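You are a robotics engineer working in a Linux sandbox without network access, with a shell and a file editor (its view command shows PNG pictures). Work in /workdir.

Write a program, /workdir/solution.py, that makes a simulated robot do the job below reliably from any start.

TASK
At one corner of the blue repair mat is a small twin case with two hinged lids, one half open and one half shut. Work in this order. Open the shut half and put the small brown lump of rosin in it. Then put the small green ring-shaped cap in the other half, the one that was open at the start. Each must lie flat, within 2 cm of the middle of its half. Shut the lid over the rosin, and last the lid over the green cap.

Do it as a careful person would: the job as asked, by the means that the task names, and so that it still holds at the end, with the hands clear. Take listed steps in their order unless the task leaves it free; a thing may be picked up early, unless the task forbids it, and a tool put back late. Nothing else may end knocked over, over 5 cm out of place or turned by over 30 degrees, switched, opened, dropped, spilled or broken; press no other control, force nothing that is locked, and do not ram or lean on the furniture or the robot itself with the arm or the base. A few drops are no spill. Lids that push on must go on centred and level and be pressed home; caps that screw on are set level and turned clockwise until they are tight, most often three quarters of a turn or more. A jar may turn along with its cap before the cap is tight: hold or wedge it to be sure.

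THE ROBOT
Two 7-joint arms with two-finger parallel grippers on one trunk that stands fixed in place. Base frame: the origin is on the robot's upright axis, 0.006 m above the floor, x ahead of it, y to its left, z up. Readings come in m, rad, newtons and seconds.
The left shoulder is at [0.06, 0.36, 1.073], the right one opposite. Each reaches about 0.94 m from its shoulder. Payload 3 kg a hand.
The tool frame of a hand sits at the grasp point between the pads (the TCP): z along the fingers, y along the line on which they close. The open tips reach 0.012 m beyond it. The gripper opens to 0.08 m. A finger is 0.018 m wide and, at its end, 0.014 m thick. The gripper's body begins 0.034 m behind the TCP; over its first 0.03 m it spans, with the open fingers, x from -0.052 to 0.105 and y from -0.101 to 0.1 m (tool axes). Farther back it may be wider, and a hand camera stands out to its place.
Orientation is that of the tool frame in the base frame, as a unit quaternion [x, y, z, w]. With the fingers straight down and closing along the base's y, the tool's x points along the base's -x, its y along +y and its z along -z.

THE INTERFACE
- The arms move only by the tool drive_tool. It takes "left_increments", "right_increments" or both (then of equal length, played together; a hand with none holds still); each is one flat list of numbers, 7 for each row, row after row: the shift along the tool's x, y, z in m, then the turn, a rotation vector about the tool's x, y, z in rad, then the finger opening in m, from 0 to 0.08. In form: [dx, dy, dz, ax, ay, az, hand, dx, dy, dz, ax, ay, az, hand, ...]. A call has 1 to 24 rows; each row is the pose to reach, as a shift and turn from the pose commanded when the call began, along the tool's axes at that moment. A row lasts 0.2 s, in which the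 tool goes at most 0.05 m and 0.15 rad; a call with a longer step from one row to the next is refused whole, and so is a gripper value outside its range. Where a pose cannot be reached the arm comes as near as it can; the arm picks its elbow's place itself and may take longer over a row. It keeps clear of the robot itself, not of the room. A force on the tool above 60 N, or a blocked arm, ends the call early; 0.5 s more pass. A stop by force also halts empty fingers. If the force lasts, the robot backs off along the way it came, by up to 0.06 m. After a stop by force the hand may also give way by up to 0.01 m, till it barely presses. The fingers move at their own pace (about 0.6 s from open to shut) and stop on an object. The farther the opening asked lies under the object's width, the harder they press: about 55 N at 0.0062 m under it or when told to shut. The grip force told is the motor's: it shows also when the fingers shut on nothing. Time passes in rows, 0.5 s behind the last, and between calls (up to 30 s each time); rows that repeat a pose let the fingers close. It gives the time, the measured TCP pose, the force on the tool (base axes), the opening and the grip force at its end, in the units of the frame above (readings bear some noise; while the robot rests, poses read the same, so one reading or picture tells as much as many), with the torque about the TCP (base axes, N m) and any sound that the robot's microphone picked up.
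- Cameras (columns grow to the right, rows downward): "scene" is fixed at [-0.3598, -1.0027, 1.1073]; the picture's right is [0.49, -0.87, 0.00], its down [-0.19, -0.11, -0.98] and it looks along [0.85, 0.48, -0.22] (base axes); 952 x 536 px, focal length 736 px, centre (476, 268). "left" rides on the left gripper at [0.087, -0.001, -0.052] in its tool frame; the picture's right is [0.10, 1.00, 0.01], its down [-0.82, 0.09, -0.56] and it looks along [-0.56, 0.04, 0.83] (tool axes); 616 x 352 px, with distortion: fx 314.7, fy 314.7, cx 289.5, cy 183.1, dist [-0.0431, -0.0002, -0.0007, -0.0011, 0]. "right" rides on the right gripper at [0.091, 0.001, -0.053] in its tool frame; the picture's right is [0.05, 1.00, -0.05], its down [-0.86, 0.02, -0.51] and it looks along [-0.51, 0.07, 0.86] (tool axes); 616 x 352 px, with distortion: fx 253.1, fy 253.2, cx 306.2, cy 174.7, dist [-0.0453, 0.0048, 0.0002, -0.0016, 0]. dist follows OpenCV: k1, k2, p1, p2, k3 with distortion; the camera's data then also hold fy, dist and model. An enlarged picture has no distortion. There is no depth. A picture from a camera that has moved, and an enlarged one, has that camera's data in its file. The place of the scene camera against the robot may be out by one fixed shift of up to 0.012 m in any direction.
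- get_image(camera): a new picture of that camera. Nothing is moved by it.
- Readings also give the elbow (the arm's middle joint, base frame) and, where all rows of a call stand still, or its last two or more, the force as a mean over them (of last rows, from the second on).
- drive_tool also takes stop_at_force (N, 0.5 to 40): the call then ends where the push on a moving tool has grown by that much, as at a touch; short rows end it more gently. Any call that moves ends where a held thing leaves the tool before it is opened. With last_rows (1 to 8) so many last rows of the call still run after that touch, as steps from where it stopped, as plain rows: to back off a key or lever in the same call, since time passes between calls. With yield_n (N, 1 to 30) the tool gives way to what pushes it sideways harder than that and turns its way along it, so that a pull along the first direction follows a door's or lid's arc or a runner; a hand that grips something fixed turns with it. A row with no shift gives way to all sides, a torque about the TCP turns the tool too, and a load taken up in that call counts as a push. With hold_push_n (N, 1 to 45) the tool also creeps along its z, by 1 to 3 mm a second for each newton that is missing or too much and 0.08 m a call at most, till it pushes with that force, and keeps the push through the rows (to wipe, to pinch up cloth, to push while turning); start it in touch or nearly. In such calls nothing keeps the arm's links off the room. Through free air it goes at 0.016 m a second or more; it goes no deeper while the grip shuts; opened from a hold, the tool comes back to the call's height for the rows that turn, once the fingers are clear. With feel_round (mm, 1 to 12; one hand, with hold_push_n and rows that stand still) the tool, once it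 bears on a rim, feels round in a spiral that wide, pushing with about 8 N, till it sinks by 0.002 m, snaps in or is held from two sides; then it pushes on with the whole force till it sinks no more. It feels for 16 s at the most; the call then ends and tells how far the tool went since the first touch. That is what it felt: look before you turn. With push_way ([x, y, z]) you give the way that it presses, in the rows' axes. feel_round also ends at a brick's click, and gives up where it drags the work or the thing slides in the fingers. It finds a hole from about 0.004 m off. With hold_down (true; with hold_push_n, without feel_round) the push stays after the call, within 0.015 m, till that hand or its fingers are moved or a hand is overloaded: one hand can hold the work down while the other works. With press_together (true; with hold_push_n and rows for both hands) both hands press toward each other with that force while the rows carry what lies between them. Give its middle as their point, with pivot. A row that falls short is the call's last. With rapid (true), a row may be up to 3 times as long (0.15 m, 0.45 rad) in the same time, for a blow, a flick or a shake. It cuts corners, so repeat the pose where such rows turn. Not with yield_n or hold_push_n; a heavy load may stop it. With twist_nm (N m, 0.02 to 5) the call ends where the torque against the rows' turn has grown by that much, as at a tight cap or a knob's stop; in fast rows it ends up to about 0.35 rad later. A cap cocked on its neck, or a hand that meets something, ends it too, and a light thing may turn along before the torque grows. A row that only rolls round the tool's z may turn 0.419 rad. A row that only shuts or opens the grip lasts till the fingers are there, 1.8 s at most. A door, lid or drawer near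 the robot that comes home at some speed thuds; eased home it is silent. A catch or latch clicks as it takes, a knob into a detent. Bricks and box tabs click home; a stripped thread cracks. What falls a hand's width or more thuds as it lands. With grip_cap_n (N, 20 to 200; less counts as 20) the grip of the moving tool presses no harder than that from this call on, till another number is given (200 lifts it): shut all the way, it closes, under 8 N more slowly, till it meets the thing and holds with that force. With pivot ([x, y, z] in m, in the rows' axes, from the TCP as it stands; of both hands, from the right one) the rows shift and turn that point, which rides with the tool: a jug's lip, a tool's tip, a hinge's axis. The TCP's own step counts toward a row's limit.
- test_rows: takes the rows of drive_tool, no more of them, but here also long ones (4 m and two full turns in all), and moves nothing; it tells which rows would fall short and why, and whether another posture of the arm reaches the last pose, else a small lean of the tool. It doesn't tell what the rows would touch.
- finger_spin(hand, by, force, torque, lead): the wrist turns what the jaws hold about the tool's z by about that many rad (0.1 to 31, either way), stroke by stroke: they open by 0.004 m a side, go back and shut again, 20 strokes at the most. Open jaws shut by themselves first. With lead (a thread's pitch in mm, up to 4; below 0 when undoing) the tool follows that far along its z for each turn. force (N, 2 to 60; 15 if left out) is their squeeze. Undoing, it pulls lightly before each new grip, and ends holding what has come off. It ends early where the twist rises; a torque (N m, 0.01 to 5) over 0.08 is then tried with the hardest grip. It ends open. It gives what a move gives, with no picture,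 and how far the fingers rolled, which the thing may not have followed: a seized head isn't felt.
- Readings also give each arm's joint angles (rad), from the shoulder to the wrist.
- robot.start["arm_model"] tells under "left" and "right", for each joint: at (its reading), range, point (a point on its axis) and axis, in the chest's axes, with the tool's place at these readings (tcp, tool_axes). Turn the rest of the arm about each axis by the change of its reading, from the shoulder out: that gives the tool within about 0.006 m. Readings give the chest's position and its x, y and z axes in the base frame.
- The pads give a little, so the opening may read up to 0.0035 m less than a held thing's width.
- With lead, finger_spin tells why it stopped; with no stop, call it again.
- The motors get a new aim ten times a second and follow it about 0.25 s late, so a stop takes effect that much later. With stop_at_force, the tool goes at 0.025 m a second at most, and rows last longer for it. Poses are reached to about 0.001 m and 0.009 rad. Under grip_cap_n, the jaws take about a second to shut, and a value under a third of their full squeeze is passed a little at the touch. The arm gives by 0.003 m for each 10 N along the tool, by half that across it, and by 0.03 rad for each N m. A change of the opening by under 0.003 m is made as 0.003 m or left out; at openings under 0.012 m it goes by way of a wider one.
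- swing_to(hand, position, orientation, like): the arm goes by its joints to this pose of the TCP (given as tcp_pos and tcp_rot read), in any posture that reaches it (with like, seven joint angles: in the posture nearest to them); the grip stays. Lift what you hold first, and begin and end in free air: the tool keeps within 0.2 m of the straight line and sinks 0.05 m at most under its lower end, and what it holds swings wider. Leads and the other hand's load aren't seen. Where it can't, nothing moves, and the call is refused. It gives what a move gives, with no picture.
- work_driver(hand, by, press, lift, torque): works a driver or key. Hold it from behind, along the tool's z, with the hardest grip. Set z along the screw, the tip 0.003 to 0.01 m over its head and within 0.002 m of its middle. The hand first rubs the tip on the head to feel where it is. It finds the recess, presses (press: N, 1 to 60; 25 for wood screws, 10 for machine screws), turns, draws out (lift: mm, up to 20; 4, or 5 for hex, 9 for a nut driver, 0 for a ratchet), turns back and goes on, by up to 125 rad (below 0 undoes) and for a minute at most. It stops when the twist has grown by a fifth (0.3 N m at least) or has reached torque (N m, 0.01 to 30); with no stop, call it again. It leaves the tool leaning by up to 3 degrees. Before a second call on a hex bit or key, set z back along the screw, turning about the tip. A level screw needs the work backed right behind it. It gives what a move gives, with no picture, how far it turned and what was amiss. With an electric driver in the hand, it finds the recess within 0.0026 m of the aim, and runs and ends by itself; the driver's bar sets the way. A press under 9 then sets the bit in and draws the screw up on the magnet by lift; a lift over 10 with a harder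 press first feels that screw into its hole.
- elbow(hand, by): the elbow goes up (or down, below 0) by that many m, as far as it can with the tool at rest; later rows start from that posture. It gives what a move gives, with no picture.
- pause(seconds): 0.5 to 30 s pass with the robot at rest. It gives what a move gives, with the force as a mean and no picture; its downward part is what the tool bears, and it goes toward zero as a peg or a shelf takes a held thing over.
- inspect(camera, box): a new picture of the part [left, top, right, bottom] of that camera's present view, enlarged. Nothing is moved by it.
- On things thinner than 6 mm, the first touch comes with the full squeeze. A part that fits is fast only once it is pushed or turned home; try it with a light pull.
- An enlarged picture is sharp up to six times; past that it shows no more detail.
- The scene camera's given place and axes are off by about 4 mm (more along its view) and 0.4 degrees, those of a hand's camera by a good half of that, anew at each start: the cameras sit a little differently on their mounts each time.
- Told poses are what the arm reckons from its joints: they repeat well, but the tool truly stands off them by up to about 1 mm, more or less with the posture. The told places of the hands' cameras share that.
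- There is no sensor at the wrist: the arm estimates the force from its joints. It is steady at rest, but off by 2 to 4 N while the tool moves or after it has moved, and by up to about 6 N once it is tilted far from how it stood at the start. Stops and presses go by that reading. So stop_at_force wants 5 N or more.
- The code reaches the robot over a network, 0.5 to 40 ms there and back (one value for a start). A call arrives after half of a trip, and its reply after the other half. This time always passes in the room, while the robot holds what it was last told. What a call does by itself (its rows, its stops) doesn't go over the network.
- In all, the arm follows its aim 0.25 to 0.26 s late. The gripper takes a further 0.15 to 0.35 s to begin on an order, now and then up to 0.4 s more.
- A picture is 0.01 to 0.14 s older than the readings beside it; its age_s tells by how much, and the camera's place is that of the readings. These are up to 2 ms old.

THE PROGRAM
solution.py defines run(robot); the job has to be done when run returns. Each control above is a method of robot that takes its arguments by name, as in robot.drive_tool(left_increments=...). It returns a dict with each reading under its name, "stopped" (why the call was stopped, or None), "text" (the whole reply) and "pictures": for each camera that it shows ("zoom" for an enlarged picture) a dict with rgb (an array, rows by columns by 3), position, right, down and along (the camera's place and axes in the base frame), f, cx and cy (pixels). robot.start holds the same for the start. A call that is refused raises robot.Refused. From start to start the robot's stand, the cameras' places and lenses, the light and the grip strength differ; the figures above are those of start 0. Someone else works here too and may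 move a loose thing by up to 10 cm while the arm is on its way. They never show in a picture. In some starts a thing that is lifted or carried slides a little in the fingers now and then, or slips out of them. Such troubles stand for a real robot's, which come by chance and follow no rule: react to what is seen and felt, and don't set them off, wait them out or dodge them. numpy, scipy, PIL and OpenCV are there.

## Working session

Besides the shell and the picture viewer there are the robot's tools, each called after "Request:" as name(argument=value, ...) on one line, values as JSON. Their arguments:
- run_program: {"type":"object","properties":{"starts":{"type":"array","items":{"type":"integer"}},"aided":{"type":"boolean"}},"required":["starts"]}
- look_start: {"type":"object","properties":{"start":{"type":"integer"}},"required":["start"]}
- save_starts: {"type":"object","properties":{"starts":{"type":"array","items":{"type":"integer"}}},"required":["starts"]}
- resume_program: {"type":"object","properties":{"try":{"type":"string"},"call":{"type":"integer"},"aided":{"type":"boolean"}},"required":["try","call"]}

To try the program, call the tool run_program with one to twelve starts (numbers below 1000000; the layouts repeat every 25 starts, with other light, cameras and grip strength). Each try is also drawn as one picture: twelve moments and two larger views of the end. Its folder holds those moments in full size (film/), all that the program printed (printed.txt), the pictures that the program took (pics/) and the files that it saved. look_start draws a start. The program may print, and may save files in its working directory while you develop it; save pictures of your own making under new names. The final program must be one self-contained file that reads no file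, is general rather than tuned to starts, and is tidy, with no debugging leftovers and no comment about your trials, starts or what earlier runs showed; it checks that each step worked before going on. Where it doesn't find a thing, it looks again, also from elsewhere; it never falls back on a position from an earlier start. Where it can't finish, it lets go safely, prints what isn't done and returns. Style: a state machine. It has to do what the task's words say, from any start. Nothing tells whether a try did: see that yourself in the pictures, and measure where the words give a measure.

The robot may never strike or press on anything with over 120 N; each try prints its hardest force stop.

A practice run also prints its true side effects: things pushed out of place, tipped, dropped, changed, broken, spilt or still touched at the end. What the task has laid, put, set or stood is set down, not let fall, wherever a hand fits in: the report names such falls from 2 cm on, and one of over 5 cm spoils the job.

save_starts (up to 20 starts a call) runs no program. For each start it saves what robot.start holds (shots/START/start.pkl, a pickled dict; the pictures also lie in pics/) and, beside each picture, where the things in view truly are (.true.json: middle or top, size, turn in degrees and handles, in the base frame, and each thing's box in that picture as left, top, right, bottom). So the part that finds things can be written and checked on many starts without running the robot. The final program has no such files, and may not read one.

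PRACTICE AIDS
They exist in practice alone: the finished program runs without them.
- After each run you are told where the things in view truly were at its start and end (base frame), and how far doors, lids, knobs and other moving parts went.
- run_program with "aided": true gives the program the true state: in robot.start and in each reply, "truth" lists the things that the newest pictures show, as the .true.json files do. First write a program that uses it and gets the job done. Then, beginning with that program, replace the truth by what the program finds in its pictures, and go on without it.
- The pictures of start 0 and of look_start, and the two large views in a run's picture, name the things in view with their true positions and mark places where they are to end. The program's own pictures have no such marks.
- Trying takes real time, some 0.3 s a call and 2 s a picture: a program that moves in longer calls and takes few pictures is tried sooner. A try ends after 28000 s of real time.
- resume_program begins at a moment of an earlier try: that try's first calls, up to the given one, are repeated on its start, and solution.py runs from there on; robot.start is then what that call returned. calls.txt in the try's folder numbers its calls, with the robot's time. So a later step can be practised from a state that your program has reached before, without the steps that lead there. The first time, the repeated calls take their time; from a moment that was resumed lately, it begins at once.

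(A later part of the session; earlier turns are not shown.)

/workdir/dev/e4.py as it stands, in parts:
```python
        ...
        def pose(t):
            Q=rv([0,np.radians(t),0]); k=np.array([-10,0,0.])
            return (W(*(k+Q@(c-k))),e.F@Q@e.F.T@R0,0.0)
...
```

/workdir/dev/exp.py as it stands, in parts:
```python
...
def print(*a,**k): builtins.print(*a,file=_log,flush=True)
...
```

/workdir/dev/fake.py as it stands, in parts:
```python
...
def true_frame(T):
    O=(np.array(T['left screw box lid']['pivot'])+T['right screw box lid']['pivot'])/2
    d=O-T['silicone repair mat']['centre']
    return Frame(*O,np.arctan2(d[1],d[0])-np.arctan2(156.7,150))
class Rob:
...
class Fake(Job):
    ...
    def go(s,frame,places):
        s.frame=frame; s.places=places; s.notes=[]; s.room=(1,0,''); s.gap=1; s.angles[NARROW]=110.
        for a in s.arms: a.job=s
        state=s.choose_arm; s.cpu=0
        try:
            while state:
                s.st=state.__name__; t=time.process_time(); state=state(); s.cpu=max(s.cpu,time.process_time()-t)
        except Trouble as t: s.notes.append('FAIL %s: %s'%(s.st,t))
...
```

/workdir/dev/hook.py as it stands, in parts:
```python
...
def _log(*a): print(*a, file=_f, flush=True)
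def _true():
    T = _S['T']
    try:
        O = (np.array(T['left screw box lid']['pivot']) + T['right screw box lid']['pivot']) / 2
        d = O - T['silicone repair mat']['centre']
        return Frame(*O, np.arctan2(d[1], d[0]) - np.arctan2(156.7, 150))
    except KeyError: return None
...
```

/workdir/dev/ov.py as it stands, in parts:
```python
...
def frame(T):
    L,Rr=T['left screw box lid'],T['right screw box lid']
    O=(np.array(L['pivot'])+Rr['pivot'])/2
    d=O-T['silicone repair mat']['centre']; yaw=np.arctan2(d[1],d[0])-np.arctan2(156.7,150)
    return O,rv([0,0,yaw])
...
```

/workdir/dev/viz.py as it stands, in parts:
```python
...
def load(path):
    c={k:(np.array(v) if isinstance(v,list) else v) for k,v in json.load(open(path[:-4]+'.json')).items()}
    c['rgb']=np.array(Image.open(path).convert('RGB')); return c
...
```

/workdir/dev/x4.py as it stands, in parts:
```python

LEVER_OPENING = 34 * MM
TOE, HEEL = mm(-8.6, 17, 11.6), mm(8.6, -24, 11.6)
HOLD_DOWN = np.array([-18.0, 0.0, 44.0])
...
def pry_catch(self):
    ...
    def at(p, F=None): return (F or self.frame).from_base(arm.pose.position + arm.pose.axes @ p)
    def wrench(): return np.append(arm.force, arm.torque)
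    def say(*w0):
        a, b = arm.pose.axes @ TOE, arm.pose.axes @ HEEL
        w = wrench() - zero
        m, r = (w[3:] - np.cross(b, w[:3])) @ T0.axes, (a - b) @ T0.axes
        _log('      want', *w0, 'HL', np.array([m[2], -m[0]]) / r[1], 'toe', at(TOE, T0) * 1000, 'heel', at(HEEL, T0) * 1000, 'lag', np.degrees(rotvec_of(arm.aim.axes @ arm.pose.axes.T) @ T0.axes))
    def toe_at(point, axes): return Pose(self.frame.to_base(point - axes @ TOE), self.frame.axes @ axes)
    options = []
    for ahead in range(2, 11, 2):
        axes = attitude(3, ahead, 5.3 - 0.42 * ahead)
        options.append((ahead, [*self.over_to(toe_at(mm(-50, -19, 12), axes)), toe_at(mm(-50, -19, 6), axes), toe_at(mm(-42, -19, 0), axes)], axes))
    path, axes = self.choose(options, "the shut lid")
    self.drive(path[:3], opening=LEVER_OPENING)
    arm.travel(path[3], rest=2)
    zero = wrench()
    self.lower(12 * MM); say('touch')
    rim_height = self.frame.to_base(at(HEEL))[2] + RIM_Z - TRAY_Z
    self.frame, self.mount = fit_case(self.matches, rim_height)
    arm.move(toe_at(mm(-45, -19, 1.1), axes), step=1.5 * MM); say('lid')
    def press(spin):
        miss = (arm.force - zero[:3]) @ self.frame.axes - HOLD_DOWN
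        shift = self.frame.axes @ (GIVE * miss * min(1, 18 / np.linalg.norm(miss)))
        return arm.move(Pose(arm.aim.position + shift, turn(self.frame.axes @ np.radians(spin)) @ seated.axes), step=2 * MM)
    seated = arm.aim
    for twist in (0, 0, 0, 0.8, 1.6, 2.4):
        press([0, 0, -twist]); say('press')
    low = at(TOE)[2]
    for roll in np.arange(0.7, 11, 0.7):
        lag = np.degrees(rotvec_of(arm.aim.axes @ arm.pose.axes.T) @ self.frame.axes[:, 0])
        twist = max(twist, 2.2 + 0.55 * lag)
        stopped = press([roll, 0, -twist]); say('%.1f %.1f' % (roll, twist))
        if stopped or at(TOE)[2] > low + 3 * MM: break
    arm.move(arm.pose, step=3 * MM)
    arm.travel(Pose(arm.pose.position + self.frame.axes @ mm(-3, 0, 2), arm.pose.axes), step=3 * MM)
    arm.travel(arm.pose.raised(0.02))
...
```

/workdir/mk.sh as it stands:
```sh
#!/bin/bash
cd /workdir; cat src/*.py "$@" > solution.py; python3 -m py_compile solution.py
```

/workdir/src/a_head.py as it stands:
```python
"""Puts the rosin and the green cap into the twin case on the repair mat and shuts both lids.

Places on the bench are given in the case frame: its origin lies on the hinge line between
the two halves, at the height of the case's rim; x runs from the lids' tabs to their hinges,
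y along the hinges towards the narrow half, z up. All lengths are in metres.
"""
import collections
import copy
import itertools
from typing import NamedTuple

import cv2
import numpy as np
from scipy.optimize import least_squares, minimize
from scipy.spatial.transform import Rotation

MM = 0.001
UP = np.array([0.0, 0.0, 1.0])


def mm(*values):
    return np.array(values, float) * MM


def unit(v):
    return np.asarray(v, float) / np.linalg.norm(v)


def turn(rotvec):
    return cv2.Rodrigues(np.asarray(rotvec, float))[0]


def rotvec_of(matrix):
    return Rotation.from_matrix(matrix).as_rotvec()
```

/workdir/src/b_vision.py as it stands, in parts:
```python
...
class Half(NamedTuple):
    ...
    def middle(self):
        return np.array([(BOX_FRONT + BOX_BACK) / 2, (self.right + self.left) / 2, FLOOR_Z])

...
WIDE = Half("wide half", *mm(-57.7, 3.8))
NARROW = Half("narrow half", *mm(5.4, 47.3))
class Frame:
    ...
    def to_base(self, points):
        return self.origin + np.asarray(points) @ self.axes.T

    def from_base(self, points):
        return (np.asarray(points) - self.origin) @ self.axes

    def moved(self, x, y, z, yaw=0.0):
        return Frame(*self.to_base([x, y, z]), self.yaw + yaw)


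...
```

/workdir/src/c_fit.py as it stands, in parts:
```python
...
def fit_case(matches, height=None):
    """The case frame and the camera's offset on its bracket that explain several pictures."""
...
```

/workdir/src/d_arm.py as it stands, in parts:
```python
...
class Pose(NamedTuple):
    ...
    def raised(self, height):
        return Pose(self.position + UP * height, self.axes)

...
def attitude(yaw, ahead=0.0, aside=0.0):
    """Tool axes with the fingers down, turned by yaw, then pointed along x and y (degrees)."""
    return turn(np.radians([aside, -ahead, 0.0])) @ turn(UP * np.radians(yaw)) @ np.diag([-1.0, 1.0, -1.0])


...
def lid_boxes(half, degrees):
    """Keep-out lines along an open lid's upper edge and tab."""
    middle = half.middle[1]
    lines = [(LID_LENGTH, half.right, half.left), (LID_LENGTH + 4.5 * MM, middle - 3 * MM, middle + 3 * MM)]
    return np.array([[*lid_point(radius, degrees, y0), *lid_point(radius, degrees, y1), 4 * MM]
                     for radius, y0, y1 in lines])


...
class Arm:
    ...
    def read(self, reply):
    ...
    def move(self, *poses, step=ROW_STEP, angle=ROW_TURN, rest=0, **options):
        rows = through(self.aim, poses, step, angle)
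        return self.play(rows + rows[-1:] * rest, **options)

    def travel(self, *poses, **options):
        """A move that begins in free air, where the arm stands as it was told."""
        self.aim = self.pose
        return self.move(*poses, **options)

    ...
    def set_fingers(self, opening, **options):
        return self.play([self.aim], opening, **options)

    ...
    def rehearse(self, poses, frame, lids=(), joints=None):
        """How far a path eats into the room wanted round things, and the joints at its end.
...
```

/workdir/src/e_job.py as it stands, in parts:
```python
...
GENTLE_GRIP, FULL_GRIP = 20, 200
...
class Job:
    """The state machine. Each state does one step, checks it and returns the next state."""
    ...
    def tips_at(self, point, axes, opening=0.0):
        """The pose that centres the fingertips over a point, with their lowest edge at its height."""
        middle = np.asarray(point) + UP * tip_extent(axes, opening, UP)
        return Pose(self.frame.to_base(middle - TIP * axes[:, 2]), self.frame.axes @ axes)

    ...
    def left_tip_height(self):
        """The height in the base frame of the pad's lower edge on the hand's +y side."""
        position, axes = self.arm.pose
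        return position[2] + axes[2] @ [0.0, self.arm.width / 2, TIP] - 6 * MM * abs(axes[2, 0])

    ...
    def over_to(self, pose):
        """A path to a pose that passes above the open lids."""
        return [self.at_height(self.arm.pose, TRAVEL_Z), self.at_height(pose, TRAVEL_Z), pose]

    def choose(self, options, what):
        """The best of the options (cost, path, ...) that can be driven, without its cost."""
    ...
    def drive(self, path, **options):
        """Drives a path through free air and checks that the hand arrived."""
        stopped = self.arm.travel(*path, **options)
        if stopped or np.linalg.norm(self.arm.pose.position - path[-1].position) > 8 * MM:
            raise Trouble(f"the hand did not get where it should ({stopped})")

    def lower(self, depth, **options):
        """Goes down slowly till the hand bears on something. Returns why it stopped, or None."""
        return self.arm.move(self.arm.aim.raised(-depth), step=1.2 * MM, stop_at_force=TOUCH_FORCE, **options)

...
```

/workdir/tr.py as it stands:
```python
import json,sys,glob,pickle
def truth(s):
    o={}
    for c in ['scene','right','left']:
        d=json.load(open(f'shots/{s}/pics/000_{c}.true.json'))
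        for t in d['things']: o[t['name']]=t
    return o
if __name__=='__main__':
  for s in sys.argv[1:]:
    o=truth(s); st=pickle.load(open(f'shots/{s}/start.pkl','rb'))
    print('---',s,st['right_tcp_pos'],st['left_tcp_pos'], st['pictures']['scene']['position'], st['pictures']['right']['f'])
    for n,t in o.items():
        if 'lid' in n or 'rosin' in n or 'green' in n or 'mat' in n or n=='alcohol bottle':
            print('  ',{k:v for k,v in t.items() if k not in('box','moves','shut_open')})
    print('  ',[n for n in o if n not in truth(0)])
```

```bash
cd /workdir && python3 - <<'E'
s=open('dev/x4.py').read()
s=s.replace("TOE, HEEL = mm(-8.6, 17, 11.6), mm(8.6, -24, 11.6)","TOE, HEEL = mm(-8.6, 31, 11.6), mm(8.6, -24, 11.6)")
s=s.replace("axes = attitude(3, ahead, 5.3 - 0.42 * ahead)","axes = turn(UP * np.radians(-9)) @ attitude(0, ahead, 4.1 - 0.31 * ahead)")
s=s.replace("-19, ","-7, ").replace("mm(-45, -7, 1.1)","mm(-44, -7, 1.2)")
s=s.replace("    options = []\n","""    if PROBE:
        for aside, y in ((20, -57), (20, -59), (20, -61), (20, -63), (20, -67), (-20, -61), (-20, -58), (-20, -54)):
            axes = attitude(0, 0, aside); edge = mm(0, -14 * np.sign(aside), 11.6)
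            p = Pose(T0.to_base(mm(-68, y, 2) - axes @ edge), T0.axes @ axes)
            arm.travel(*(self.over_to(p) if (aside, y) in ((20, -57), (-20, -61)) else [p]), opening=0.0, rest=1)
            self.lower(10 * MM); _log('      want probe', at(edge, _true().moved(0, 0, -0.8 * MM)) * 1000)
            arm.travel(p)
    options = []
""")
s="\nPROBE = True"+s
open('dev/x4.py','w').write(s)
E
./mk.sh dev/hook.py dev/x4.py
```

```text
(no output)
```

```bash
cd /workdir && cat > /tmp/chk.py <<'E'
import sys; sys.argv=['x']; sys.path.insert(0,'/workdir/dev')
from fake import *
class P(Fake):
    def pry_catch(s):
        for aside,y in ((20,-57),(20,-67),(-20,-61),(-20,-54)):
            axes=attitude(0,0,aside); edge=mm(0,-14*np.sign(aside),11.6)
            p=Pose(s.frame.to_base(mm(-68,y,-6)-axes@edge),s.frame.axes@axes)
            print(aside,y,s.arm.rehearse(s.over_to(p),s.frame,[lid_boxes(NARROW,105)])[0])
r=Rob(); r.start=pickle.load(open('/workdir/shots/14/start.pkl','rb')); P(r).go(true_frame(truth(14)),{})
E
OMP_NUM_THREADS=1 python3 /tmp/chk.py
```

```text
20 -57 0.00355727328326892
20 -67 0.0035572659220759317
-20 -61 0.0035574879893593824
-20 -54 0.00355748707499713
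```

Request:
run_program(starts=[14], aided=true)

```text
start 14: the program ran to its end; ended at 77 s after 52 calls; force stops 0; side effects: none; picture: runs/023_start14/film.png
truly, at the start (base frame, m): right screw box lid middle [0.767, -0.296, 0.791], turned to -0.0 degrees (shut 0.0, open 110.0); rosin lump middle [0.645, -0.25, 0.787], turned -134.0 degrees; silicone repair mat middle [0.585, -0.305, 0.786], turned -133.0 degrees; green tube cap middle [0.592, -0.205, 0.786], turned 35.0 degrees; left screw box lid middle [0.825, -0.277, 0.813], turned to 106.1 degrees (shut 0.0, open 110.0); nozzle cap middle [0.603, -0.559, 0.898], turned 178.0 degrees; green screwdriver middle [0.406, -0.424, 0.788], turned 161.0 degrees; bamboo toothbrush middle [0.409, -0.413, 0.791], turned -16.0 degrees; yellow-capped screwdriver middle [0.374, -0.383, 0.788], turned 158.0 degrees; laptop's Ctrl key middle [0.568, -0.588, 0.854], slid to -0.0 (shut 0.0, open 0.002); front camera module middle [0.502, -0.48, 0.786], turned -84.0 degrees; laptop's Fn key middle [0.553, -0.603, 0.854], slid to -0.0 (shut 0.0, open 0.002); long paper cutting middle [0.376, -0.499, 0.783], its own corners [[0.373, -0.46, 0.781], [0.358, -0.534, 0.784], [0.37, -0.532, 0.784], [0.391, -0.475, 0.781]], 100% lying open; old phone battery middle [0.459, -0.326, 0.789], turned -137.0 degrees; laptop's Home key middle [0.539, -0.618, 0.854], slid to -0.0 (shut 0.0, open 0.002); SIM card middle [0.509, -0.496, 0.784], turned -112.0 degrees
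truly, at the end (base frame, m): right screw box lid middle [0.767, -0.296, 0.791], turned to -0.0 degrees (shut 0.0, open 110.0); rosin lump middle [0.646, -0.25, 0.787], turned -134.0 degrees; silicone repair mat middle [0.586, -0.306, 0.786], turned -133.0 degrees; green tube cap middle [0.593, -0.205, 0.786], turned 35.0 degrees; left screw box lid middle [0.825, -0.277, 0.813], turned to 106.2 degrees (shut 0.0, open 110.0); spare logic board middle [0.728, -0.275, 0.785], turned -131.0 degrees; camera module middle [0.74, -0.255, 0.786], turned 56.0 degrees; spare charging board middle [0.764, -0.233, 0.786], turned -156.0 degrees; board cover plate middle [0.775, -0.21, 0.788], turned -140.0 degrees; phone back cover middle [0.673, -0.18, 0.788], turned -133.0 degrees; SIM tray middle [0.673, -0.16, 0.786], turned -145.0 degrees; alcohol bottle middle [0.737, -0.107, 0.871], turned -41.0 degrees; left desk drawer middle [0.591, -0.355, 0.683], slid to 0.0 (shut 0.0, open 0.31); alcohol bottle cap middle [0.737, -0.107, 0.96], turned -41.0 degrees; toothpick middle [0.574, -0.483, 0.785], turned -48.0 degrees; opened phone middle [0.468, -0.318, 0.789], turned -137.0 degrees
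truly, parts that move: right screw box lid turns from 0 (shut) to 110 (open) degrees: -0 at the start, -0 to 0.1 on the way, -0 at the end; left screw box lid turns from 0 (shut) to 110 (open) degrees: 106.1 at the start, 106.1 to 106.2 on the way, 106.2 at the end; laptop's Ctrl key slides from 0 (shut) to 2 (open) mm: -0 at the start, -0 to -0 on the way, -0 at the end; laptop's Fn key slides from 0 (shut) to 2 (open) mm: -0 at the start, -0 to -0 on the way, -0 at the end; laptop's Home key slides from 0 (shut) to 2 (open) mm: -0 at the start, -0 to -0 on the way, -0 at the end; left desk drawer slides from 0 (shut) to 310 (open) mm: 0 at the start, 0 to 0 on the way, 0 at the end
Not done: open the shut half; put the rosin in; put the green cap in; shut the wide half; shut the narrow half
```

```bash
cd /workdir && grep probe runs/023_start14/out.txt; ./xl runs/023_start14 | sed 's/ M \[[^]]*\]//; s/want //' | awk '/touch HL/{p=1} p' | cut -c1-200
```

```text
      want probe [-68.5 -58.2  -3. ]
      want probe [-68.4 -58.9  -3.5]
      want probe [-67.9 -60.8  -4. ]
      want probe [-68.1 -63.1  -4.7]
      want probe [-67.3 -66.6  -6.1]
      want probe [-67.8 -61.3  -7.7]
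      want probe [-68.5 -58.   -6.2]
      want probe [-67.7 -53.3  -3.5]
 t60.8 att [-9.1 2.8 3.1] w34.0 g0 F [0.1 0.5 1. ] lid -0.0 (0 0 0) row 8 (right): touch as touch HL [0.4 0.3] toe [-49.6 -6.9 1.4] heel [-75.1 -58.4 -2.7] lag [0. 0. 0.]
 fit (array([ 0. , -0. , -0.7]), 0.1) mount [ 4.5 2.9 1. 2.3 0. -0.1] res [0.2 0.3 0.4]
 t62.1 att [-8.9 2.4 3.2] w33.5 g0 F [-4.1 -1.7 2.2] lid -0.0 (0 0 0) lid HL [ 3.2 -0.4] toe [-46.3 -6.8 1.7] heel [-71.5 -58.4 -2.2] lag [-0.1 -0.1 -0.2]
 t63.2 att [-8.7 2.4 3.6] w32.7 g0 F [-9. -1.3 9.5] lid -0.0 (0 0 0) press HL [ 4.9 -2. ] toe [-45.9 -6.3 1.4] heel [-70.9 -58.1 -2.9] lag [-0.5 -0.1 -0.4]
 t64.3 att [-8.7 2.4 3.5] w32.9 g0 F [-12. -5.5 19.3] lid -0.0 (0 0 0) press HL [ 5.3 -5.3] toe [-45.9 -6.3 1.2] heel [-71. -58. -3.] lag [-0.4 -0.1 -0.4]
 t65.5 att [-8.7 2.4 3.5] w32.9 g0 F [-15.9 -6.8 28.4] lid -0.0 (0 0 0) press HL [ 5.9 -7.4] toe [-45.9 -6.2 1.1] heel [-70.9 -57.9 -3.1] lag [-0.4 -0.1 -0.4]
 t66.6 att [-8.9 2.8 3.4] w32.9 g0 F [-17.9 -7.9 36.7] lid -0.0 (0 0 0) press HL [ 11.3 -10.2] toe [-45.7 -6.3 1. ] heel [-70.9 -57.9 -3.3] lag [-0.2 0.3 -1. ]
 t67.5 att [-9.1 2.8 3.4] w32.9 g0 F [-20.1 -8.2 40. ] lid -0.0 (0 0 0) press HL [ 17.8 -11.9] toe [-45.4 -6.3 1. ] heel [-70.9 -57.9 -3.3] lag [-0.2 0.3 -1.5]
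 t68.2 att [-9.2 2.9 3.6] w33.2 g0 F [-16.3 -4.9 40.5] lid 0.0 (0 0 0) press HL [26. -6.7] toe [-45.3 -6.3 1.1] heel [-70.8 -57.7 -3.4] lag [-0.5 0.3 -2.2]
 t68.9 att [-9.3 2.8 3.7] w33.2 g0 F [-17.9 -2.7 43.5] lid 0.0 (0 0 0) 0.7 2.4 HL [25.6 -1.4] toe [-45.2 -6.3 1.2] heel [-70.8 -57.8 -3.4] lag [ 0.1 0.3 -2.2]
 t69.6 att [-9.4 2.8 3.9] w33.2 g0 F [-17.8 -1.8 43.5] lid 0.0 (0 0 0) 1.4 2.4 HL [22.1 0.9] toe [-45. -6.3 1.3] heel [-70.7 -57.7 -3.5] lag [ 0.6 0.2 -2.1]
 t70.3 att [-9.5 2.6 4. ] w33.2 g0 F [-17.5 -0.2 43.4] lid 0.1 (0 0 0) 2.1 2.5 HL [21.8 5.9] toe [-45. -6.3 1.3] heel [-70.8 -57.7 -3.5] lag [ 1.2 0.1 -2.1]
 t71.1 att [-10.2 2.8 5.4] w32.9 g0 F [-19.2 -1.9 46.6] lid -0.0 (0 0 0) 2.8 2.9 HL [17.2 -2.8] toe [-44.4 -6.6 2.6] heel [-70.7 -57.5 -3.5] lag [ 0.5 0.3 -1.8]
 t71.8 att [-10.4 2.8 6.3] w32.7 g0 F [-18.6 -2.6 44.4] lid -0.0 (1 0 0) 3.5 2.9 HL [16.9 -3.2] toe [-44.2 -6.8 3.4] heel [-70.7 -57.6 -3.6] lag [ 0.3 0.2 -1.6]
 t72.5 att [-10.8 3. 7.1] w32.4 g0 F [-15.2 1.5 43.8] lid -0.0 (1 0 0) 4.2 2.9 HL [14. 0.3] toe [-44. -7.2 4. ] heel [-70.7 -57.7 -3.7] lag [ 0.2 0.4 -1.3]
 t73.2 att [-11.1 2.8 7.6] w32.4 g0 F [-18.6 -0.3 45.5] lid -0.0 (1 0 0) 4.9 2.9 HL [10.3 -0.3] toe [-43.5 -7.4 4.4] heel [-70.6 -57.6 -3.6] lag [ 0.3 0.2 -0.9]
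 t75.5 att [-11.3 2.9 7.6] w33.5 g0 F [-0.3 2.8 2.5] lid -0.0 (1 0 0) 
 t76.4 att [-11.3 2.9 7.6] w34.0 g0 F [-0.2 0.8 0.3] lid -0.0 (1 0 0) 
 t77.2 att [-11.3 2.8 7.5] w34.0 g0 F [-0.6 -0.1 -0.8] lid -0.0 (1 0 0) 
END ['open the shut half', 'put the rosin in', 'put the green cap in', 'shut the wide half', 'shut the narrow half'] {'find the blue mat': 1, 'make out the case': 1}
```

```bash
cd /workdir && python3 - <<'E'
s=open('dev/x4.py').read()
s=s.replace("PROBE = True","PROBE = False")
s=s.replace("LEVER_OPENING = 34","LEVER_OPENING = 32").replace("mm(-8.6, 31, 11.6), mm(8.6, -24, 11.6)","mm(-8.6, 30, 11.6), mm(8.6, -23, 11.6)")
s=s.replace("mm(-44, -7, 1.2)","mm(-44, -7, 0.8)").replace("4.1 - 0.31 * ahead","3.9 - 0.31 * ahead")
s=s.replace("def press(spin):","def press(spin, force=HOLD_DOWN):").replace("@ self.frame.axes - HOLD_DOWN","@ self.frame.axes - force")
a=s.index("    for twist in (0, 0"); b=s.index("    arm.move(arm.pose, step=3")
s=s[:a]+"""    for roll in (0.7, 1.4, 1.8, 1.8):
        press([-roll, 0, 0], [-5, 0, 40]); say('seat')
    for twist in (1.5, 3, 4.5):
        press([-1, 0, -twist]); say('twist')
    low = at(TOE)[2]
    for roll in np.arange(0, 11, 0.7):
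        lag = np.degrees(rotvec_of(arm.aim.axes @ arm.pose.axes.T) @ self.frame.axes[:, 0])
        twist = max(twist, 4.8 + 0.55 * lag)
        stopped = press([roll, 0, -twist]); say('%.1f %.1f' % (roll, twist))
        if stopped or at(TOE)[2] > low + 3 * MM: break
"""+s[b:]
open('dev/x4.py','w').write(s)
E
./mk.sh dev/hook.py dev/x4.py
```

```text
(no output)
```

Request:
run_program(starts=[14,29], aided=true)

```text
start 14: the program ran to its end; ended at 46 s after 33 calls; force stops 0; side effects: none; picture: runs/024_start14/film.png
truly, at the start (base frame, m): right screw box lid middle [0.767, -0.296, 0.791], turned to -0.0 degrees (shut 0.0, open 110.0); rosin lump middle [0.645, -0.25, 0.787], turned -134.0 degrees; silicone repair mat middle [0.585, -0.305, 0.786], turned -133.0 degrees; green tube cap middle [0.592, -0.205, 0.786], turned 35.0 degrees; left screw box lid middle [0.825, -0.277, 0.813], turned to 106.1 degrees (shut 0.0, open 110.0); nozzle cap middle [0.603, -0.559, 0.898], turned 178.0 degrees; green screwdriver middle [0.406, -0.424, 0.788], turned 161.0 degrees; bamboo toothbrush middle [0.409, -0.413, 0.791], turned -16.0 degrees; yellow-capped screwdriver middle [0.374, -0.383, 0.788], turned 158.0 degrees; laptop's Ctrl key middle [0.568, -0.588, 0.854], slid to -0.0 (shut 0.0, open 0.002); front camera module middle [0.502, -0.48, 0.786], turned -84.0 degrees; laptop's Fn key middle [0.553, -0.603, 0.854], slid to -0.0 (shut 0.0, open 0.002); long paper cutting middle [0.376, -0.499, 0.783], its own corners [[0.373, -0.46, 0.781], [0.358, -0.534, 0.784], [0.37, -0.532, 0.784], [0.391, -0.475, 0.781]], 100% lying open; old phone battery middle [0.459, -0.326, 0.789], turned -137.0 degrees; laptop's Home key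 middle [0.539, -0.618, 0.854], slid to -0.0 (shut 0.0, open 0.002); SIM card middle [0.509, -0.496, 0.784], turned -112.0 degrees
truly, at the end (base frame, m): right screw box lid middle [0.767, -0.296, 0.791], turned to -0.0 degrees (shut 0.0, open 110.0); rosin lump middle [0.646, -0.25, 0.787], turned -134.0 degrees; silicone repair mat middle [0.586, -0.306, 0.786], turned -133.0 degrees; green tube cap middle [0.593, -0.205, 0.786], turned 35.0 degrees; left screw box lid middle [0.825, -0.277, 0.813], turned to 106.2 degrees (shut 0.0, open 110.0); spare logic board middle [0.729, -0.275, 0.785], turned -131.0 degrees; camera module middle [0.74, -0.255, 0.786], turned 56.0 degrees; spare charging board middle [0.764, -0.234, 0.786], turned -156.0 degrees; board cover plate middle [0.775, -0.21, 0.788], turned -140.0 degrees; phone back cover middle [0.673, -0.18, 0.788], turned -133.0 degrees; SIM tray middle [0.674, -0.16, 0.786], turned -145.0 degrees; alcohol bottle middle [0.737, -0.107, 0.871], turned -41.0 degrees; left desk drawer middle [0.591, -0.355, 0.683], slid to 0.0 (shut 0.0, open 0.31); alcohol bottle cap middle [0.737, -0.107, 0.96], turned -41.0 degrees; toothpick middle [0.574, -0.483, 0.785], turned -48.0 degrees; opened phone middle [0.468, -0.318, 0.789], turned -137.0 degrees
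truly, parts that move: right screw box lid turns from 0 (shut) to 110 (open) degrees: -0 at the start, -0 to -0 on the way, -0 at the end; left screw box lid turns from 0 (shut) to 110 (open) degrees: 106.1 at the start, 106.1 to 106.2 on the way, 106.2 at the end; laptop's Ctrl key slides from 0 (shut) to 2 (open) mm: -0 at the start, -0 to -0 on the way, -0 at the end; laptop's Fn key slides from 0 (shut) to 2 (open) mm: -0 at the start, -0 to -0 on the way, -0 at the end; laptop's Home key slides from 0 (shut) to 2 (open) mm: -0 at the start, -0 to -0 on the way, -0 at the end; left desk drawer slides from 0 (shut) to 310 (open) mm: 0 at the start, 0 to 0 on the way, 0 at the end
Not done: open the shut half; put the rosin in; put the green cap in; shut the wide half; shut the narrow half

start 29: the program ran to its end; ended at 45 s after 31 calls; force stops 0; side effects: none; picture: runs/024_start29/film.png
truly, at the start (base frame, m): right screw box lid middle [0.776, 0.307, 0.794], turned to -0.0 degrees (shut 0.0, open 110.0); rosin lump middle [0.654, 0.265, 0.79], turned -94.0 degrees; silicone repair mat middle [0.644, 0.184, 0.789], turned -93.0 degrees; green tube cap middle [0.58, 0.256, 0.789], turned -108.0 degrees; left screw box lid middle [0.807, 0.36, 0.817], turned to 101.8 degrees (shut 0.0, open 110.0); alcohol bottle cap middle [0.624, 0.435, 0.963], turned -16.0 degrees; alcohol bottle middle [0.624, 0.435, 0.874], turned -16.0 degrees; SIM tray middle [0.617, 0.352, 0.789], turned -105.0 degrees; phone back cover middle [0.63, 0.336, 0.791], turned -93.0 degrees; curved paper cutting middle [0.512, -0.118, 0.787], its own corners [[0.494, -0.119, 0.787], [0.492, -0.123, 0.787], [0.531, -0.125, 0.787], [0.53, -0.111, 0.787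]], 100% lying open; yellow-capped screwdriver middle [0.531, -0.012, 0.791], turned -162.0 degrees
truly, at the end (base frame, m): right screw box lid middle [0.779, 0.307, 0.794], turned to -0.0 degrees (shut 0.0, open 110.0); rosin lump middle [0.656, 0.265, 0.79], turned -94.0 degrees; silicone repair mat middle [0.645, 0.184, 0.789], turned -93.0 degrees; green tube cap middle [0.581, 0.256, 0.789], turned -109.0 degrees; left screw box lid middle [0.809, 0.359, 0.817], turned to 101.8 degrees (shut 0.0, open 110.0); spare logic board middle [0.735, 0.298, 0.788], turned -91.0 degrees; camera module middle [0.732, 0.321, 0.789], turned 96.0 degrees; spare charging board middle [0.736, 0.353, 0.789], turned -116.0 degrees; board cover plate middle [0.729, 0.378, 0.791], turned -100.0 degrees; phone back cover middle [0.632, 0.336, 0.791], turned -94.0 degrees; SIM tray middle [0.619, 0.352, 0.789], turned -105.0 degrees; alcohol bottle middle [0.624, 0.435, 0.874], turned -16.0 degrees; left desk drawer middle [0.679, 0.149, 0.686], slid to 0.0 (shut 0.0, open 0.31); alcohol bottle cap middle [0.624, 0.435, 0.963], turned -16.0 degrees; opened phone middle [0.562, 0.099, 0.792], turned -97.0 degrees; antenna board middle [0.739, 0.029, 0.789], turned -1.0 degrees
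truly, parts that move: right screw box lid turns from 0 (shut) to 110 (open) degrees: -0 at the start, -0 to 0.2 on the way, -0 at the end; left screw box lid turns from 0 (shut) to 110 (open) degrees: 101.8 at the start, 101.8 to 101.8 on the way, 101.8 at the end; left desk drawer slides from 0 (shut) to 310 (open) mm: 0 at the start, 0 to 0 on the way, 0 at the end
Not done: open the shut half; put the rosin in; put the green cap in; shut the wide half; shut the narrow half
```

```bash
cd /workdir && cat > xm <<'E'
#!/bin/bash
for d in "$@"; do echo == $d; ./xl $d | sed 's/ M \[[^]]*\]//; s/want //; s/^ t[0-9.]* //; s/ g[0-9]* / /' | awk '/touch HL/{p=1} p' | grep -v "fit\|^END"| cut -c1-200; done
E
chmod +x xm; sed -i 's/cut -c1-200/cut -c1-260/' xl; ./xm runs/024_*
```

```text
== runs/024_start14
att [-8.9 2.5 2.7] w31.9 F [ 0.5 -0.9 1.2] lid -0.0 (0 0 0) row 8 (right): touch as touch HL [ 0.4 -3.4] toe [-49.9 -6.8 1. ] heel [-74.6 -56.6 -2.4] lag [0. 0. 0.]
att [-9.1 2.5 3.4] w31.3 F [-4.7 -1.5 2.7] lid -0.0 (0 0 0) lid HL [ 3.3 -1.3] toe [-46.2 -6.6 1.8] heel [-71.2 -56.3 -2.2] lag [-0.4 -0. 0.1]
att [-9. 2.6 3. ] w31.3 F [-6.7 -3.6 11.5] lid -0.0 (0 0 0) seat HL [ 4.6 -7.8] toe [-46.2 -6.5 0.9] heel [-71.1 -56.2 -2.8] lag [-0.8 0.1 -0. ]
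att [-8.9 2.5 2.3] w32.1 F [-8. -2.3 19.4] lid -0.0 (0 0 0) seat HL [ 6.5 -7.4] toe [-46.4 -5.9 -0.3] heel [-71.2 -55.7 -3.4] lag [-0.8 0. -0.2]
att [-8.8 2.5 2.1] w32.1 F [-8.9 -3.8 27.1] lid 0.0 (0 0 0) seat HL [ 5.7 -14.1] toe [-46.5 -5.8 -0.6] heel [-71.2 -55.6 -3.5] lag [-0.9 -0. -0.3]
att [-8.8 2.6 2.1] w32.1 F [-11.4 -7.1 34.4] lid -0.0 (0 0 0) seat HL [ 6. -17.9] toe [-46.5 -5.8 -0.6] heel [-71.2 -55.6 -3.6] lag [-1. 0.1 -0.3]
att [-9.1 2.9 2.7] w32.4 F [-13. -4. 39.3] lid 0.0 (0 0 0) twist HL [ 21.4 -16.8] toe [-46.2 -5.8 -0.5] heel [-71.1 -55.5 -4.1] lag [-0.7 0.4 -1.4]
att [-9.7 3. 2.8] w31.6 F [-15.9 -6. 41. ] lid 0.0 (0 0 0) twist HL [ 27.7 -15.5] toe [-46. -6.3 -0.4] heel [-71.4 -55.7 -4.2] lag [-0.9 0.5 -2.4]
att [-11.2 3.3 2.6] w30.2 F [-16.4 -5.9 43.3] lid 0.0 (0 0 0) twist HL [ 28.8 -21.9] toe [-45.3 -7.2 -0.1] heel [-72. -55.9 -3.9] lag [-0.8 0.7 -2.3]
att [-11.3 3. 3.7] w30.0 F [-17.1 -4. 45.3] lid -0.0 (0 0 0) 0.0 4.5 HL [ 29.3 -12.8] toe [-45.2 -7.4 0.2] heel [-72. -56. -4.4] lag [-0.9 0.4 -2.3]
att [-11.5 3.2 4. ] w29.7 F [-15. -0.1 42.3] lid -0.0 (0 0 0) 0.7 4.5 HL [ 27.4 -10.2] toe [-45.1 -7.7 0.4] heel [-72.1 -56.2 -4.5] lag [-0.5 0.6 -2.1]
att [-11.8 2.7 4.8] w29.7 F [-17.6 0.4 43.9] lid -0.0 (0 0 0) 1.4 4.6 HL [ 26.1 -13.3] toe [-45.3 -7.6 -0.2] heel [-72.5 -55.9 -5.6] lag [-0.6 0.1 -1.9]
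att [-11.8 2.6 5.3] w29.7 F [-17.4 0.8 41.7] lid 0.0 (0 0 0) 2.1 4.6 HL [24.3 -9.6] toe [-45.3 -7.6 -0.1] heel [-72.5 -55.9 -5.9] lag [-0.4 -0.1 -1.9]
att [-11.8 2.5 5.7] w29.7 F [-17.8 0.9 43.7] lid 0.0 (0 0 0) 2.8 4.6 HL [24.6 -7.2] toe [-45.3 -7.7 0. ] heel [-72.5 -55.9 -6. ] lag [-0.1 -0.2 -1.9]
att [-12. 2.5 6.1] w29.7 F [-17.7 -1.8 44.9] lid 0.0 (0 0 0) 3.5 4.8 HL [28.9 -5.3] toe [-45.2 -7.9 0.4] heel [-72.6 -56. -6. ] lag [ 0.1 -0.2 -1.9]
att [-12.2 2.7 6.8] w28.9 F [-15.8 -0.1 44.8] lid -0.0 (0 0 0) 4.2 4.9 HL [25.9 -4.5] toe [-44.8 -8.5 0.8] heel [-72.3 -56.5 -6.2] lag [ 0.2 -0. -1.9]
att [-12.2 2.7 7.4] w28.9 F [-16.6 0.8 45.6] lid 0.0 (1 0 0) 4.9 4.9 HL [23.3 0.2] toe [-44.8 -8.5 1.4] heel [-72.3 -56.3 -6.2] lag [ 0.3 0. -1.9]
att [-12.2 2.4 8. ] w28.9 F [-18.1 -0.4 44.9] lid 0.0 (1 0 0) 5.6 5.0 HL [22.7 -0.2] toe [-44.8 -8.6 1.7] heel [-72.3 -56.4 -6.2] lag [ 0.3 -0.3 -1.9]
att [-12.4 2.6 8.4] w28.6 F [-17.5 0.2 45.4] lid 0.0 (1 0 0) 6.3 5.0 HL [21.2 3.3] toe [-44.7 -8.9 2. ] heel [-72.3 -56.5 -6.3] lag [ 0.7 -0.1 -1.8]
att [-13.1 3. 9.3] w29.2 F [-16.7 1.6 45.8] lid -0.0 (1 0 0) 7.0 5.2 HL [9.7 0.3] toe [-44.2 -8.8 3.2] heel [-72.3 -56. -6.1] lag [ 0.4 0.2 -1.3]
att [-12.9 2.6 9.7] w31.3 F [0.4 1.9 4.4] lid -0.0 (1 0 0) 
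att [-13.3 2.8 9.6] w31.6 F [4.2 0.5 3.1] lid -0.0 (1 0 0) 
att [-13.3 2.6 9.6] w31.9 F [ 1.2 0.9 -0.1] lid -0.0 (1 0 0) 
== runs/024_start29
att [-9.1 2.2 2.6] w32.2 F [-0.9 1.2 1.4] lid -0.0 (0 0 0) row 10 (left): touch as touch HL [-1.1 0.4] toe [-50.9 -6.3 0.3] heel [-76.1 -55.9 -2.9] lag [0. 0. 0.]
att [-8.8 2.6 3.1] w32.1 F [-8. -0.3 3.2] lid -0.0 (2 0 0) lid HL [ 3.7 -1.2] toe [-44.8 -6.5 0.5] heel [-69.8 -56.2 -3.3] lag [-0.1 0.1 -0.2]
att [-9. 2.6 3. ] w32.1 F [-10.6 0.9 11.6] lid -0.0 (2 0 0) seat HL [ 5.7 -7.5] toe [-44.7 -6.6 0.4] heel [-69.7 -56.2 -3.3] lag [-0.7 0.1 -0.1]
att [-8.5 3.1 2.5] w32.2 F [-15.6 1.3 21.6] lid -0.0 (2 0 0) seat HL [ 7.3 -14.3] toe [-44.7 -6.6 0.2] heel [-69.4 -56.5 -3.3] lag [-0.9 0.6 -0.6]
att [-8.4 3.4 2. ] w32.2 F [-18.3 0.2 31. ] lid -0.0 (2 0 0) seat HL [ 9.7 -22.1] toe [-44.7 -6.5 0.1] heel [-69.3 -56.4 -3.1] lag [-0.9 1. -0.7]
att [-8.4 3.9 2. ] w32.2 F [-13.8 1. 34.2] lid -0.0 (2 0 0) seat HL [ 7.1 -23.4] toe [-44.6 -6.6 0.1] heel [-69.2 -56.5 -3.3] lag [-0.8 1.4 -0.7]
att [-9. 3.9 2.5] w32.4 F [-16.6 1.2 39.8] lid 0.0 (2 -1 0) twist HL [ 17.8 -23.9] toe [-44.5 -6.7 0.1] heel [-69.6 -56.3 -3.8] lag [-0.6 1.4 -1.6]
att [-10.6 3.8 2.5] w32.8 F [-22.7 0.9 43.4] lid 0.0 (2 -1 0) twist HL [ 23.5 -25.2] toe [-44.2 -7. 0.1] heel [-70.6 -55.9 -3.8] lag [-0.6 1.3 -1.5]
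att [-11.6 3.9 2.5] w32.9 F [-21.9 2.3 45.1] lid 0.0 (2 -1 0) twist HL [ 25.7 -24.7] toe [-43.7 -7. 0.3] heel [-71. -55.4 -3.6] lag [-0.6 1.3 -1.9]
att [-11.7 3.7 2.9] w32.9 F [-17.7 -0. 43.3] lid 0.1 (2 -1 0) 0.0 4.5 HL [ 24.6 -14.2] toe [-43.6 -7. 0.5] heel [-70.9 -55.4 -3.8] lag [-0.1 1.1 -1.9]
att [-11.8 3.9 3. ] w32.9 F [-18.1 0.9 44. ] lid 0.1 (2 -1 0) 0.7 4.7 HL [29.1 -8.5] toe [-43.5 -7.1 0.5] heel [-70.9 -55.4 -3.9] lag [ 0.5 1.3 -2. ]
att [-11.9 3.6 3.2] w32.9 F [-18. 0.8 44.3] lid 0.1 (2 -1 0) 1.4 5.1 HL [30.7 -8.7] toe [-43.4 -7.1 0.6] heel [-70.9 -55.3 -3.8] lag [ 1.1 0.9 -2.3]
att [-12. 3.5 3.4] w33.0 F [-17.6 1.5 44.6] lid 0.2 (2 -1 0) 2.1 5.4 HL [29.3 -0.1] toe [-43.3 -7.1 0.7] heel [-70.8 -55.3 -3.9] lag [ 1.5 0.8 -2.5]
att [-12.1 3.2 3.8] w33.0 F [-21. 2.8 45.4] lid 0.1 (2 -1 0) 2.8 5.6 HL [32.1 1.5] toe [-43.1 -7.2 0.9] heel [-70.8 -55.3 -3.8] lag [ 1.8 0.5 -2.6]
att [-13.4 3.6 5. ] w31.3 F [-17.6 1.3 44.9] lid -0.0 (2 -1 0) 3.5 5.8 HL [17.7 -3.4] toe [-42.2 -8.6 1.8] heel [-70.9 -56. -4.1] lag [ 1.3 0.8 -1.5]
att [-13.9 3.8 6.1] w30.4 F [-17.4 -0.5 45.2] lid -0.0 (2 -1 0) 4.2 5.8 HL [16.9 -4.5] toe [-41.8 -9.1 2.8] heel [-70.8 -56.1 -4.2] lag [ 0.8 0.9 -1.1]
att [-13.9 3.6 6.3] w30.6 F [-21. 0.3 46. ] lid -0.0 (3 -1 0) 4.9 5.8 HL [16.2 -4.5] toe [-41.7 -9.2 2.9] heel [-70.8 -56.2 -4.2] lag [ 1.3 0.7 -1.1]
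att [-14.3 3.8 7.1] w30.9 F [-16.4 0.2 42.7] lid -0.0 (3 -1 0) 5.6 5.8 HL [ 9.4 -2. ] toe [-41.4 -9.1 3.7] heel [-70.7 -55.9 -4.1] lag [ 1.2 0.9 -0.7]
att [-14.6 3.5 7.2] w32.2 F [-3.5 1.5 2.8] lid -0.0 (3 -1 0) 
att [-14.5 3.6 7.2] w32.2 F [0.2 0.3 0.3] lid -0.0 (3 -1 0) 
att [-14.5 3.7 7.2] w32.2 F [-0.2 0.3 -0.1] lid -0.0 (3 -1 0) 
```

```bash
cd /workdir && cat > dev/x5.py <<'E'

BRACE = np.array([0.0, 35.0, 41.0])
GIVE = mm(0.15, 0.2, 0.3)

def pry_catch(self):
    arm, span = self.arm, WIDE.left - WIDE.right
    T0 = _true().moved(0, 0, -0.8 * MM)
    def at(side, F=None): return (F or self.frame).from_base(arm.pose.position + arm.pose.axes @ [0, side * arm.width / 2, 11.6 * MM])
    def wrench(): return np.append(arm.force, arm.torque)
    def say(*w0):
        w = wrench() - zero
        m = (w[3:] - np.cross(T0.to_base(at(-1, T0)) - arm.pose.position + UP * 8 * MM, w[:3])) @ T0.axes
        _log('      want', *w0, 'HL %.0f' % (-m[0] / span), 'A', at(1, T0) * 1000, 'B', at(-1, T0) * 1000, 'lag', np.degrees(rotvec_of(arm.aim.axes @ arm.pose.axes.T) @ T0.axes))
    opening = span + 6 * MM
    point = np.array([-47 * MM, WIDE.middle[1], 7 * MM])
    options = [(ahead, self.over_to(self.tips_at(point, attitude(0, ahead, 3.5), opening))) for ahead in range(0, 25, 2)]
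    path, = self.choose(options, "the shut lid")
    self.drive(path, opening=opening)
    arm.travel(path[-1].raised(-5 * MM))
    zero = wrench()
    self.lower(14 * MM); say('touch')
    rim_height = self.left_tip_height()
    self.frame, self.mount = fit_case(self.matches, rim_height)
    arm.move(arm.aim.raised(-MM), opening=span - 13 * MM, grip_cap_n=FULL_GRIP, rest=4); say('grip')
    def press(degrees, force):
        miss = (arm.force - zero[:3]) @ self.frame.axes - force
        shift = self.frame.axes @ (GIVE * miss * min(1, 20 / np.linalg.norm(miss)))
        return arm.move(Pose(arm.aim.position + shift, turn(self.frame.axes[:, 0] * np.radians(degrees)) @ arm.aim.axes), step=2.5 * MM)
    for k, share in enumerate((0, 0.3, 0.6, 0.9, 1, 1)):
        press(0.8 * (k < 2), BRACE * [1, share, 1]); say('brace')
    for k in range(14):
        stopped = press(0.7, BRACE); say('roll')
        if stopped or arm.width < span - 4 * MM or self.left_tip_height() > rim_height + 3 * MM:
            break
    arm.move(arm.pose, step=3 * MM); say('ease')
    arm.set_fingers(opening + 4 * MM)
    arm.move(arm.aim.raised(20 * MM))
Job.pry_catch = pry_catch
E
./mk.sh dev/hook.py dev/x5.py
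```

```text
(no output)
```

Request:
run_program(starts=[14,29], aided=true)

```text
start 14: the program ran to its end; ended at 40 s after 26 calls; force stops 0; side effects: the hand isn't clear of mat lid right; picture: runs/025_start14/film.png
truly, at the start (base frame, m): right screw box lid middle [0.767, -0.296, 0.791], turned to -0.0 degrees (shut 0.0, open 110.0); rosin lump middle [0.645, -0.25, 0.787], turned -134.0 degrees; silicone repair mat middle [0.585, -0.305, 0.786], turned -133.0 degrees; green tube cap middle [0.592, -0.205, 0.786], turned 35.0 degrees; left screw box lid middle [0.825, -0.277, 0.813], turned to 106.1 degrees (shut 0.0, open 110.0); nozzle cap middle [0.603, -0.559, 0.898], turned 178.0 degrees; green screwdriver middle [0.406, -0.424, 0.788], turned 161.0 degrees; bamboo toothbrush middle [0.409, -0.413, 0.791], turned -16.0 degrees; yellow-capped screwdriver middle [0.374, -0.383, 0.788], turned 158.0 degrees; laptop's Ctrl key middle [0.568, -0.588, 0.854], slid to -0.0 (shut 0.0, open 0.002); front camera module middle [0.502, -0.48, 0.786], turned -84.0 degrees; laptop's Fn key middle [0.553, -0.603, 0.854], slid to -0.0 (shut 0.0, open 0.002); long paper cutting middle [0.376, -0.499, 0.783], its own corners [[0.373, -0.46, 0.781], [0.358, -0.534, 0.784], [0.37, -0.532, 0.784], [0.391, -0.475, 0.781]], 100% lying open; old phone battery middle [0.459, -0.326, 0.789], turned -137.0 degrees; laptop's Home key middle [0.539, -0.618, 0.854], slid to -0.0 (shut 0.0, open 0.002); SIM card middle [0.509, -0.496, 0.784], turned -112.0 degrees
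truly, at the end (base frame, m): right screw box lid middle [0.766, -0.296, 0.791], turned to -0.0 degrees (shut 0.0, open 110.0); rosin lump middle [0.645, -0.251, 0.787], turned -134.0 degrees; silicone repair mat middle [0.585, -0.306, 0.786], turned -133.0 degrees; green tube cap middle [0.592, -0.205, 0.786], turned 35.0 degrees; left screw box lid middle [0.825, -0.277, 0.813], turned to 106.2 degrees (shut 0.0, open 110.0); spare logic board middle [0.728, -0.275, 0.785], turned -131.0 degrees; camera module middle [0.74, -0.255, 0.786], turned 56.0 degrees; spare charging board middle [0.764, -0.234, 0.786], turned -156.0 degrees; board cover plate middle [0.774, -0.21, 0.788], turned -140.0 degrees; phone back cover middle [0.673, -0.181, 0.788], turned -133.0 degrees; SIM tray middle [0.673, -0.16, 0.786], turned -145.0 degrees; alcohol bottle middle [0.737, -0.107, 0.871], turned -41.0 degrees; left desk drawer middle [0.591, -0.355, 0.683], slid to 0.0 (shut 0.0, open 0.31); alcohol bottle cap middle [0.737, -0.107, 0.96], turned -41.0 degrees; toothpick middle [0.574, -0.484, 0.785], turned -48.0 degrees; antenna board middle [0.559, -0.485, 0.786], turned -41.0 degrees
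truly, parts that move: right screw box lid turns from 0 (shut) to 110 (open) degrees: -0 at the start, -0 to 0.1 on the way, -0 at the end; left screw box lid turns from 0 (shut) to 110 (open) degrees: 106.1 at the start, 106.1 to 106.2 on the way, 106.2 at the end; laptop's Ctrl key slides from 0 (shut) to 2 (open) mm: -0 at the start, -0 to -0 on the way, -0 at the end; laptop's Fn key slides from 0 (shut) to 2 (open) mm: -0 at the start, -0 to -0 on the way, -0 at the end; laptop's Home key slides from 0 (shut) to 2 (open) mm: -0 at the start, -0 to -0 on the way, -0 at the end; left desk drawer slides from 0 (shut) to 310 (open) mm: 0 at the start, 0 to 0 on the way, 0 at the end
Not done: open the shut half; put the rosin in; put the green cap in; shut the wide half; shut the narrow half

start 29: the program ran to its end; ended at 42 s after 30 calls; force stops 1, the hardest at 60 N; side effects: the hand isn't clear of mat lid right; picture: runs/025_start29/film.png
truly, at the start (base frame, m): right screw box lid middle [0.776, 0.307, 0.794], turned to -0.0 degrees (shut 0.0, open 110.0); rosin lump middle [0.654, 0.265, 0.79], turned -94.0 degrees; silicone repair mat middle [0.644, 0.184, 0.789], turned -93.0 degrees; green tube cap middle [0.58, 0.256, 0.789], turned -108.0 degrees; left screw box lid middle [0.807, 0.36, 0.817], turned to 101.8 degrees (shut 0.0, open 110.0); alcohol bottle cap middle [0.624, 0.435, 0.963], turned -16.0 degrees; alcohol bottle middle [0.624, 0.435, 0.874], turned -16.0 degrees; SIM tray middle [0.617, 0.352, 0.789], turned -105.0 degrees; phone back cover middle [0.63, 0.336, 0.791], turned -93.0 degrees; curved paper cutting middle [0.512, -0.118, 0.787], its own corners [[0.494, -0.119, 0.787], [0.492, -0.123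, 0.787], [0.531, -0.125, 0.787], [0.53, -0.111, 0.787]], 100% lying open; yellow-capped screwdriver middle [0.531, -0.012, 0.791], turned -162.0 degrees
truly, at the end (base frame, m): right screw box lid middle [0.777, 0.31, 0.794], turned to -0.0 degrees (shut 0.0, open 110.0); rosin lump middle [0.655, 0.267, 0.79], turned -94.0 degrees; silicone repair mat middle [0.645, 0.186, 0.789], turned -92.0 degrees; green tube cap middle [0.581, 0.258, 0.789], turned -108.0 degrees; left screw box lid middle [0.807, 0.363, 0.817], turned to 101.8 degrees (shut 0.0, open 110.0); spare logic board middle [0.734, 0.301, 0.788], turned -91.0 degrees; camera module middle [0.73, 0.324, 0.789], turned 96.0 degrees; spare charging board middle [0.734, 0.356, 0.789], turned -116.0 degrees; board cover plate middle [0.727, 0.381, 0.791], turned -100.0 degrees; phone back cover middle [0.631, 0.338, 0.791], turned -93.0 degrees; SIM tray middle [0.617, 0.353, 0.789], turned -105.0 degrees; alcohol bottle middle [0.624, 0.435, 0.874], turned -16.0 degrees; left desk drawer middle [0.679, 0.149, 0.686], slid to 0.0 (shut 0.0, open 0.31); alcohol bottle cap middle [0.624, 0.435, 0.963], turned -16.0 degrees; antenna board middle [0.741, 0.032, 0.789], turned -1.0 degrees; opened phone middle [0.563, 0.1, 0.792], turned -97.0 degrees
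truly, parts that move: right screw box lid turns from 0 (shut) to 110 (open) degrees: -0 at the start, -0 to 0.3 on the way, -0 at the end; left screw box lid turns from 0 (shut) to 110 (open) degrees: 101.8 at the start, 101.8 to 101.8 on the way, 101.8 at the end; left desk drawer slides from 0 (shut) to 310 (open) mm: 0 at the start, 0 to 0 on the way, 0 at the end
Not done: open the shut half; put the rosin in; put the green cap in; shut the wide half; shut the narrow half
```

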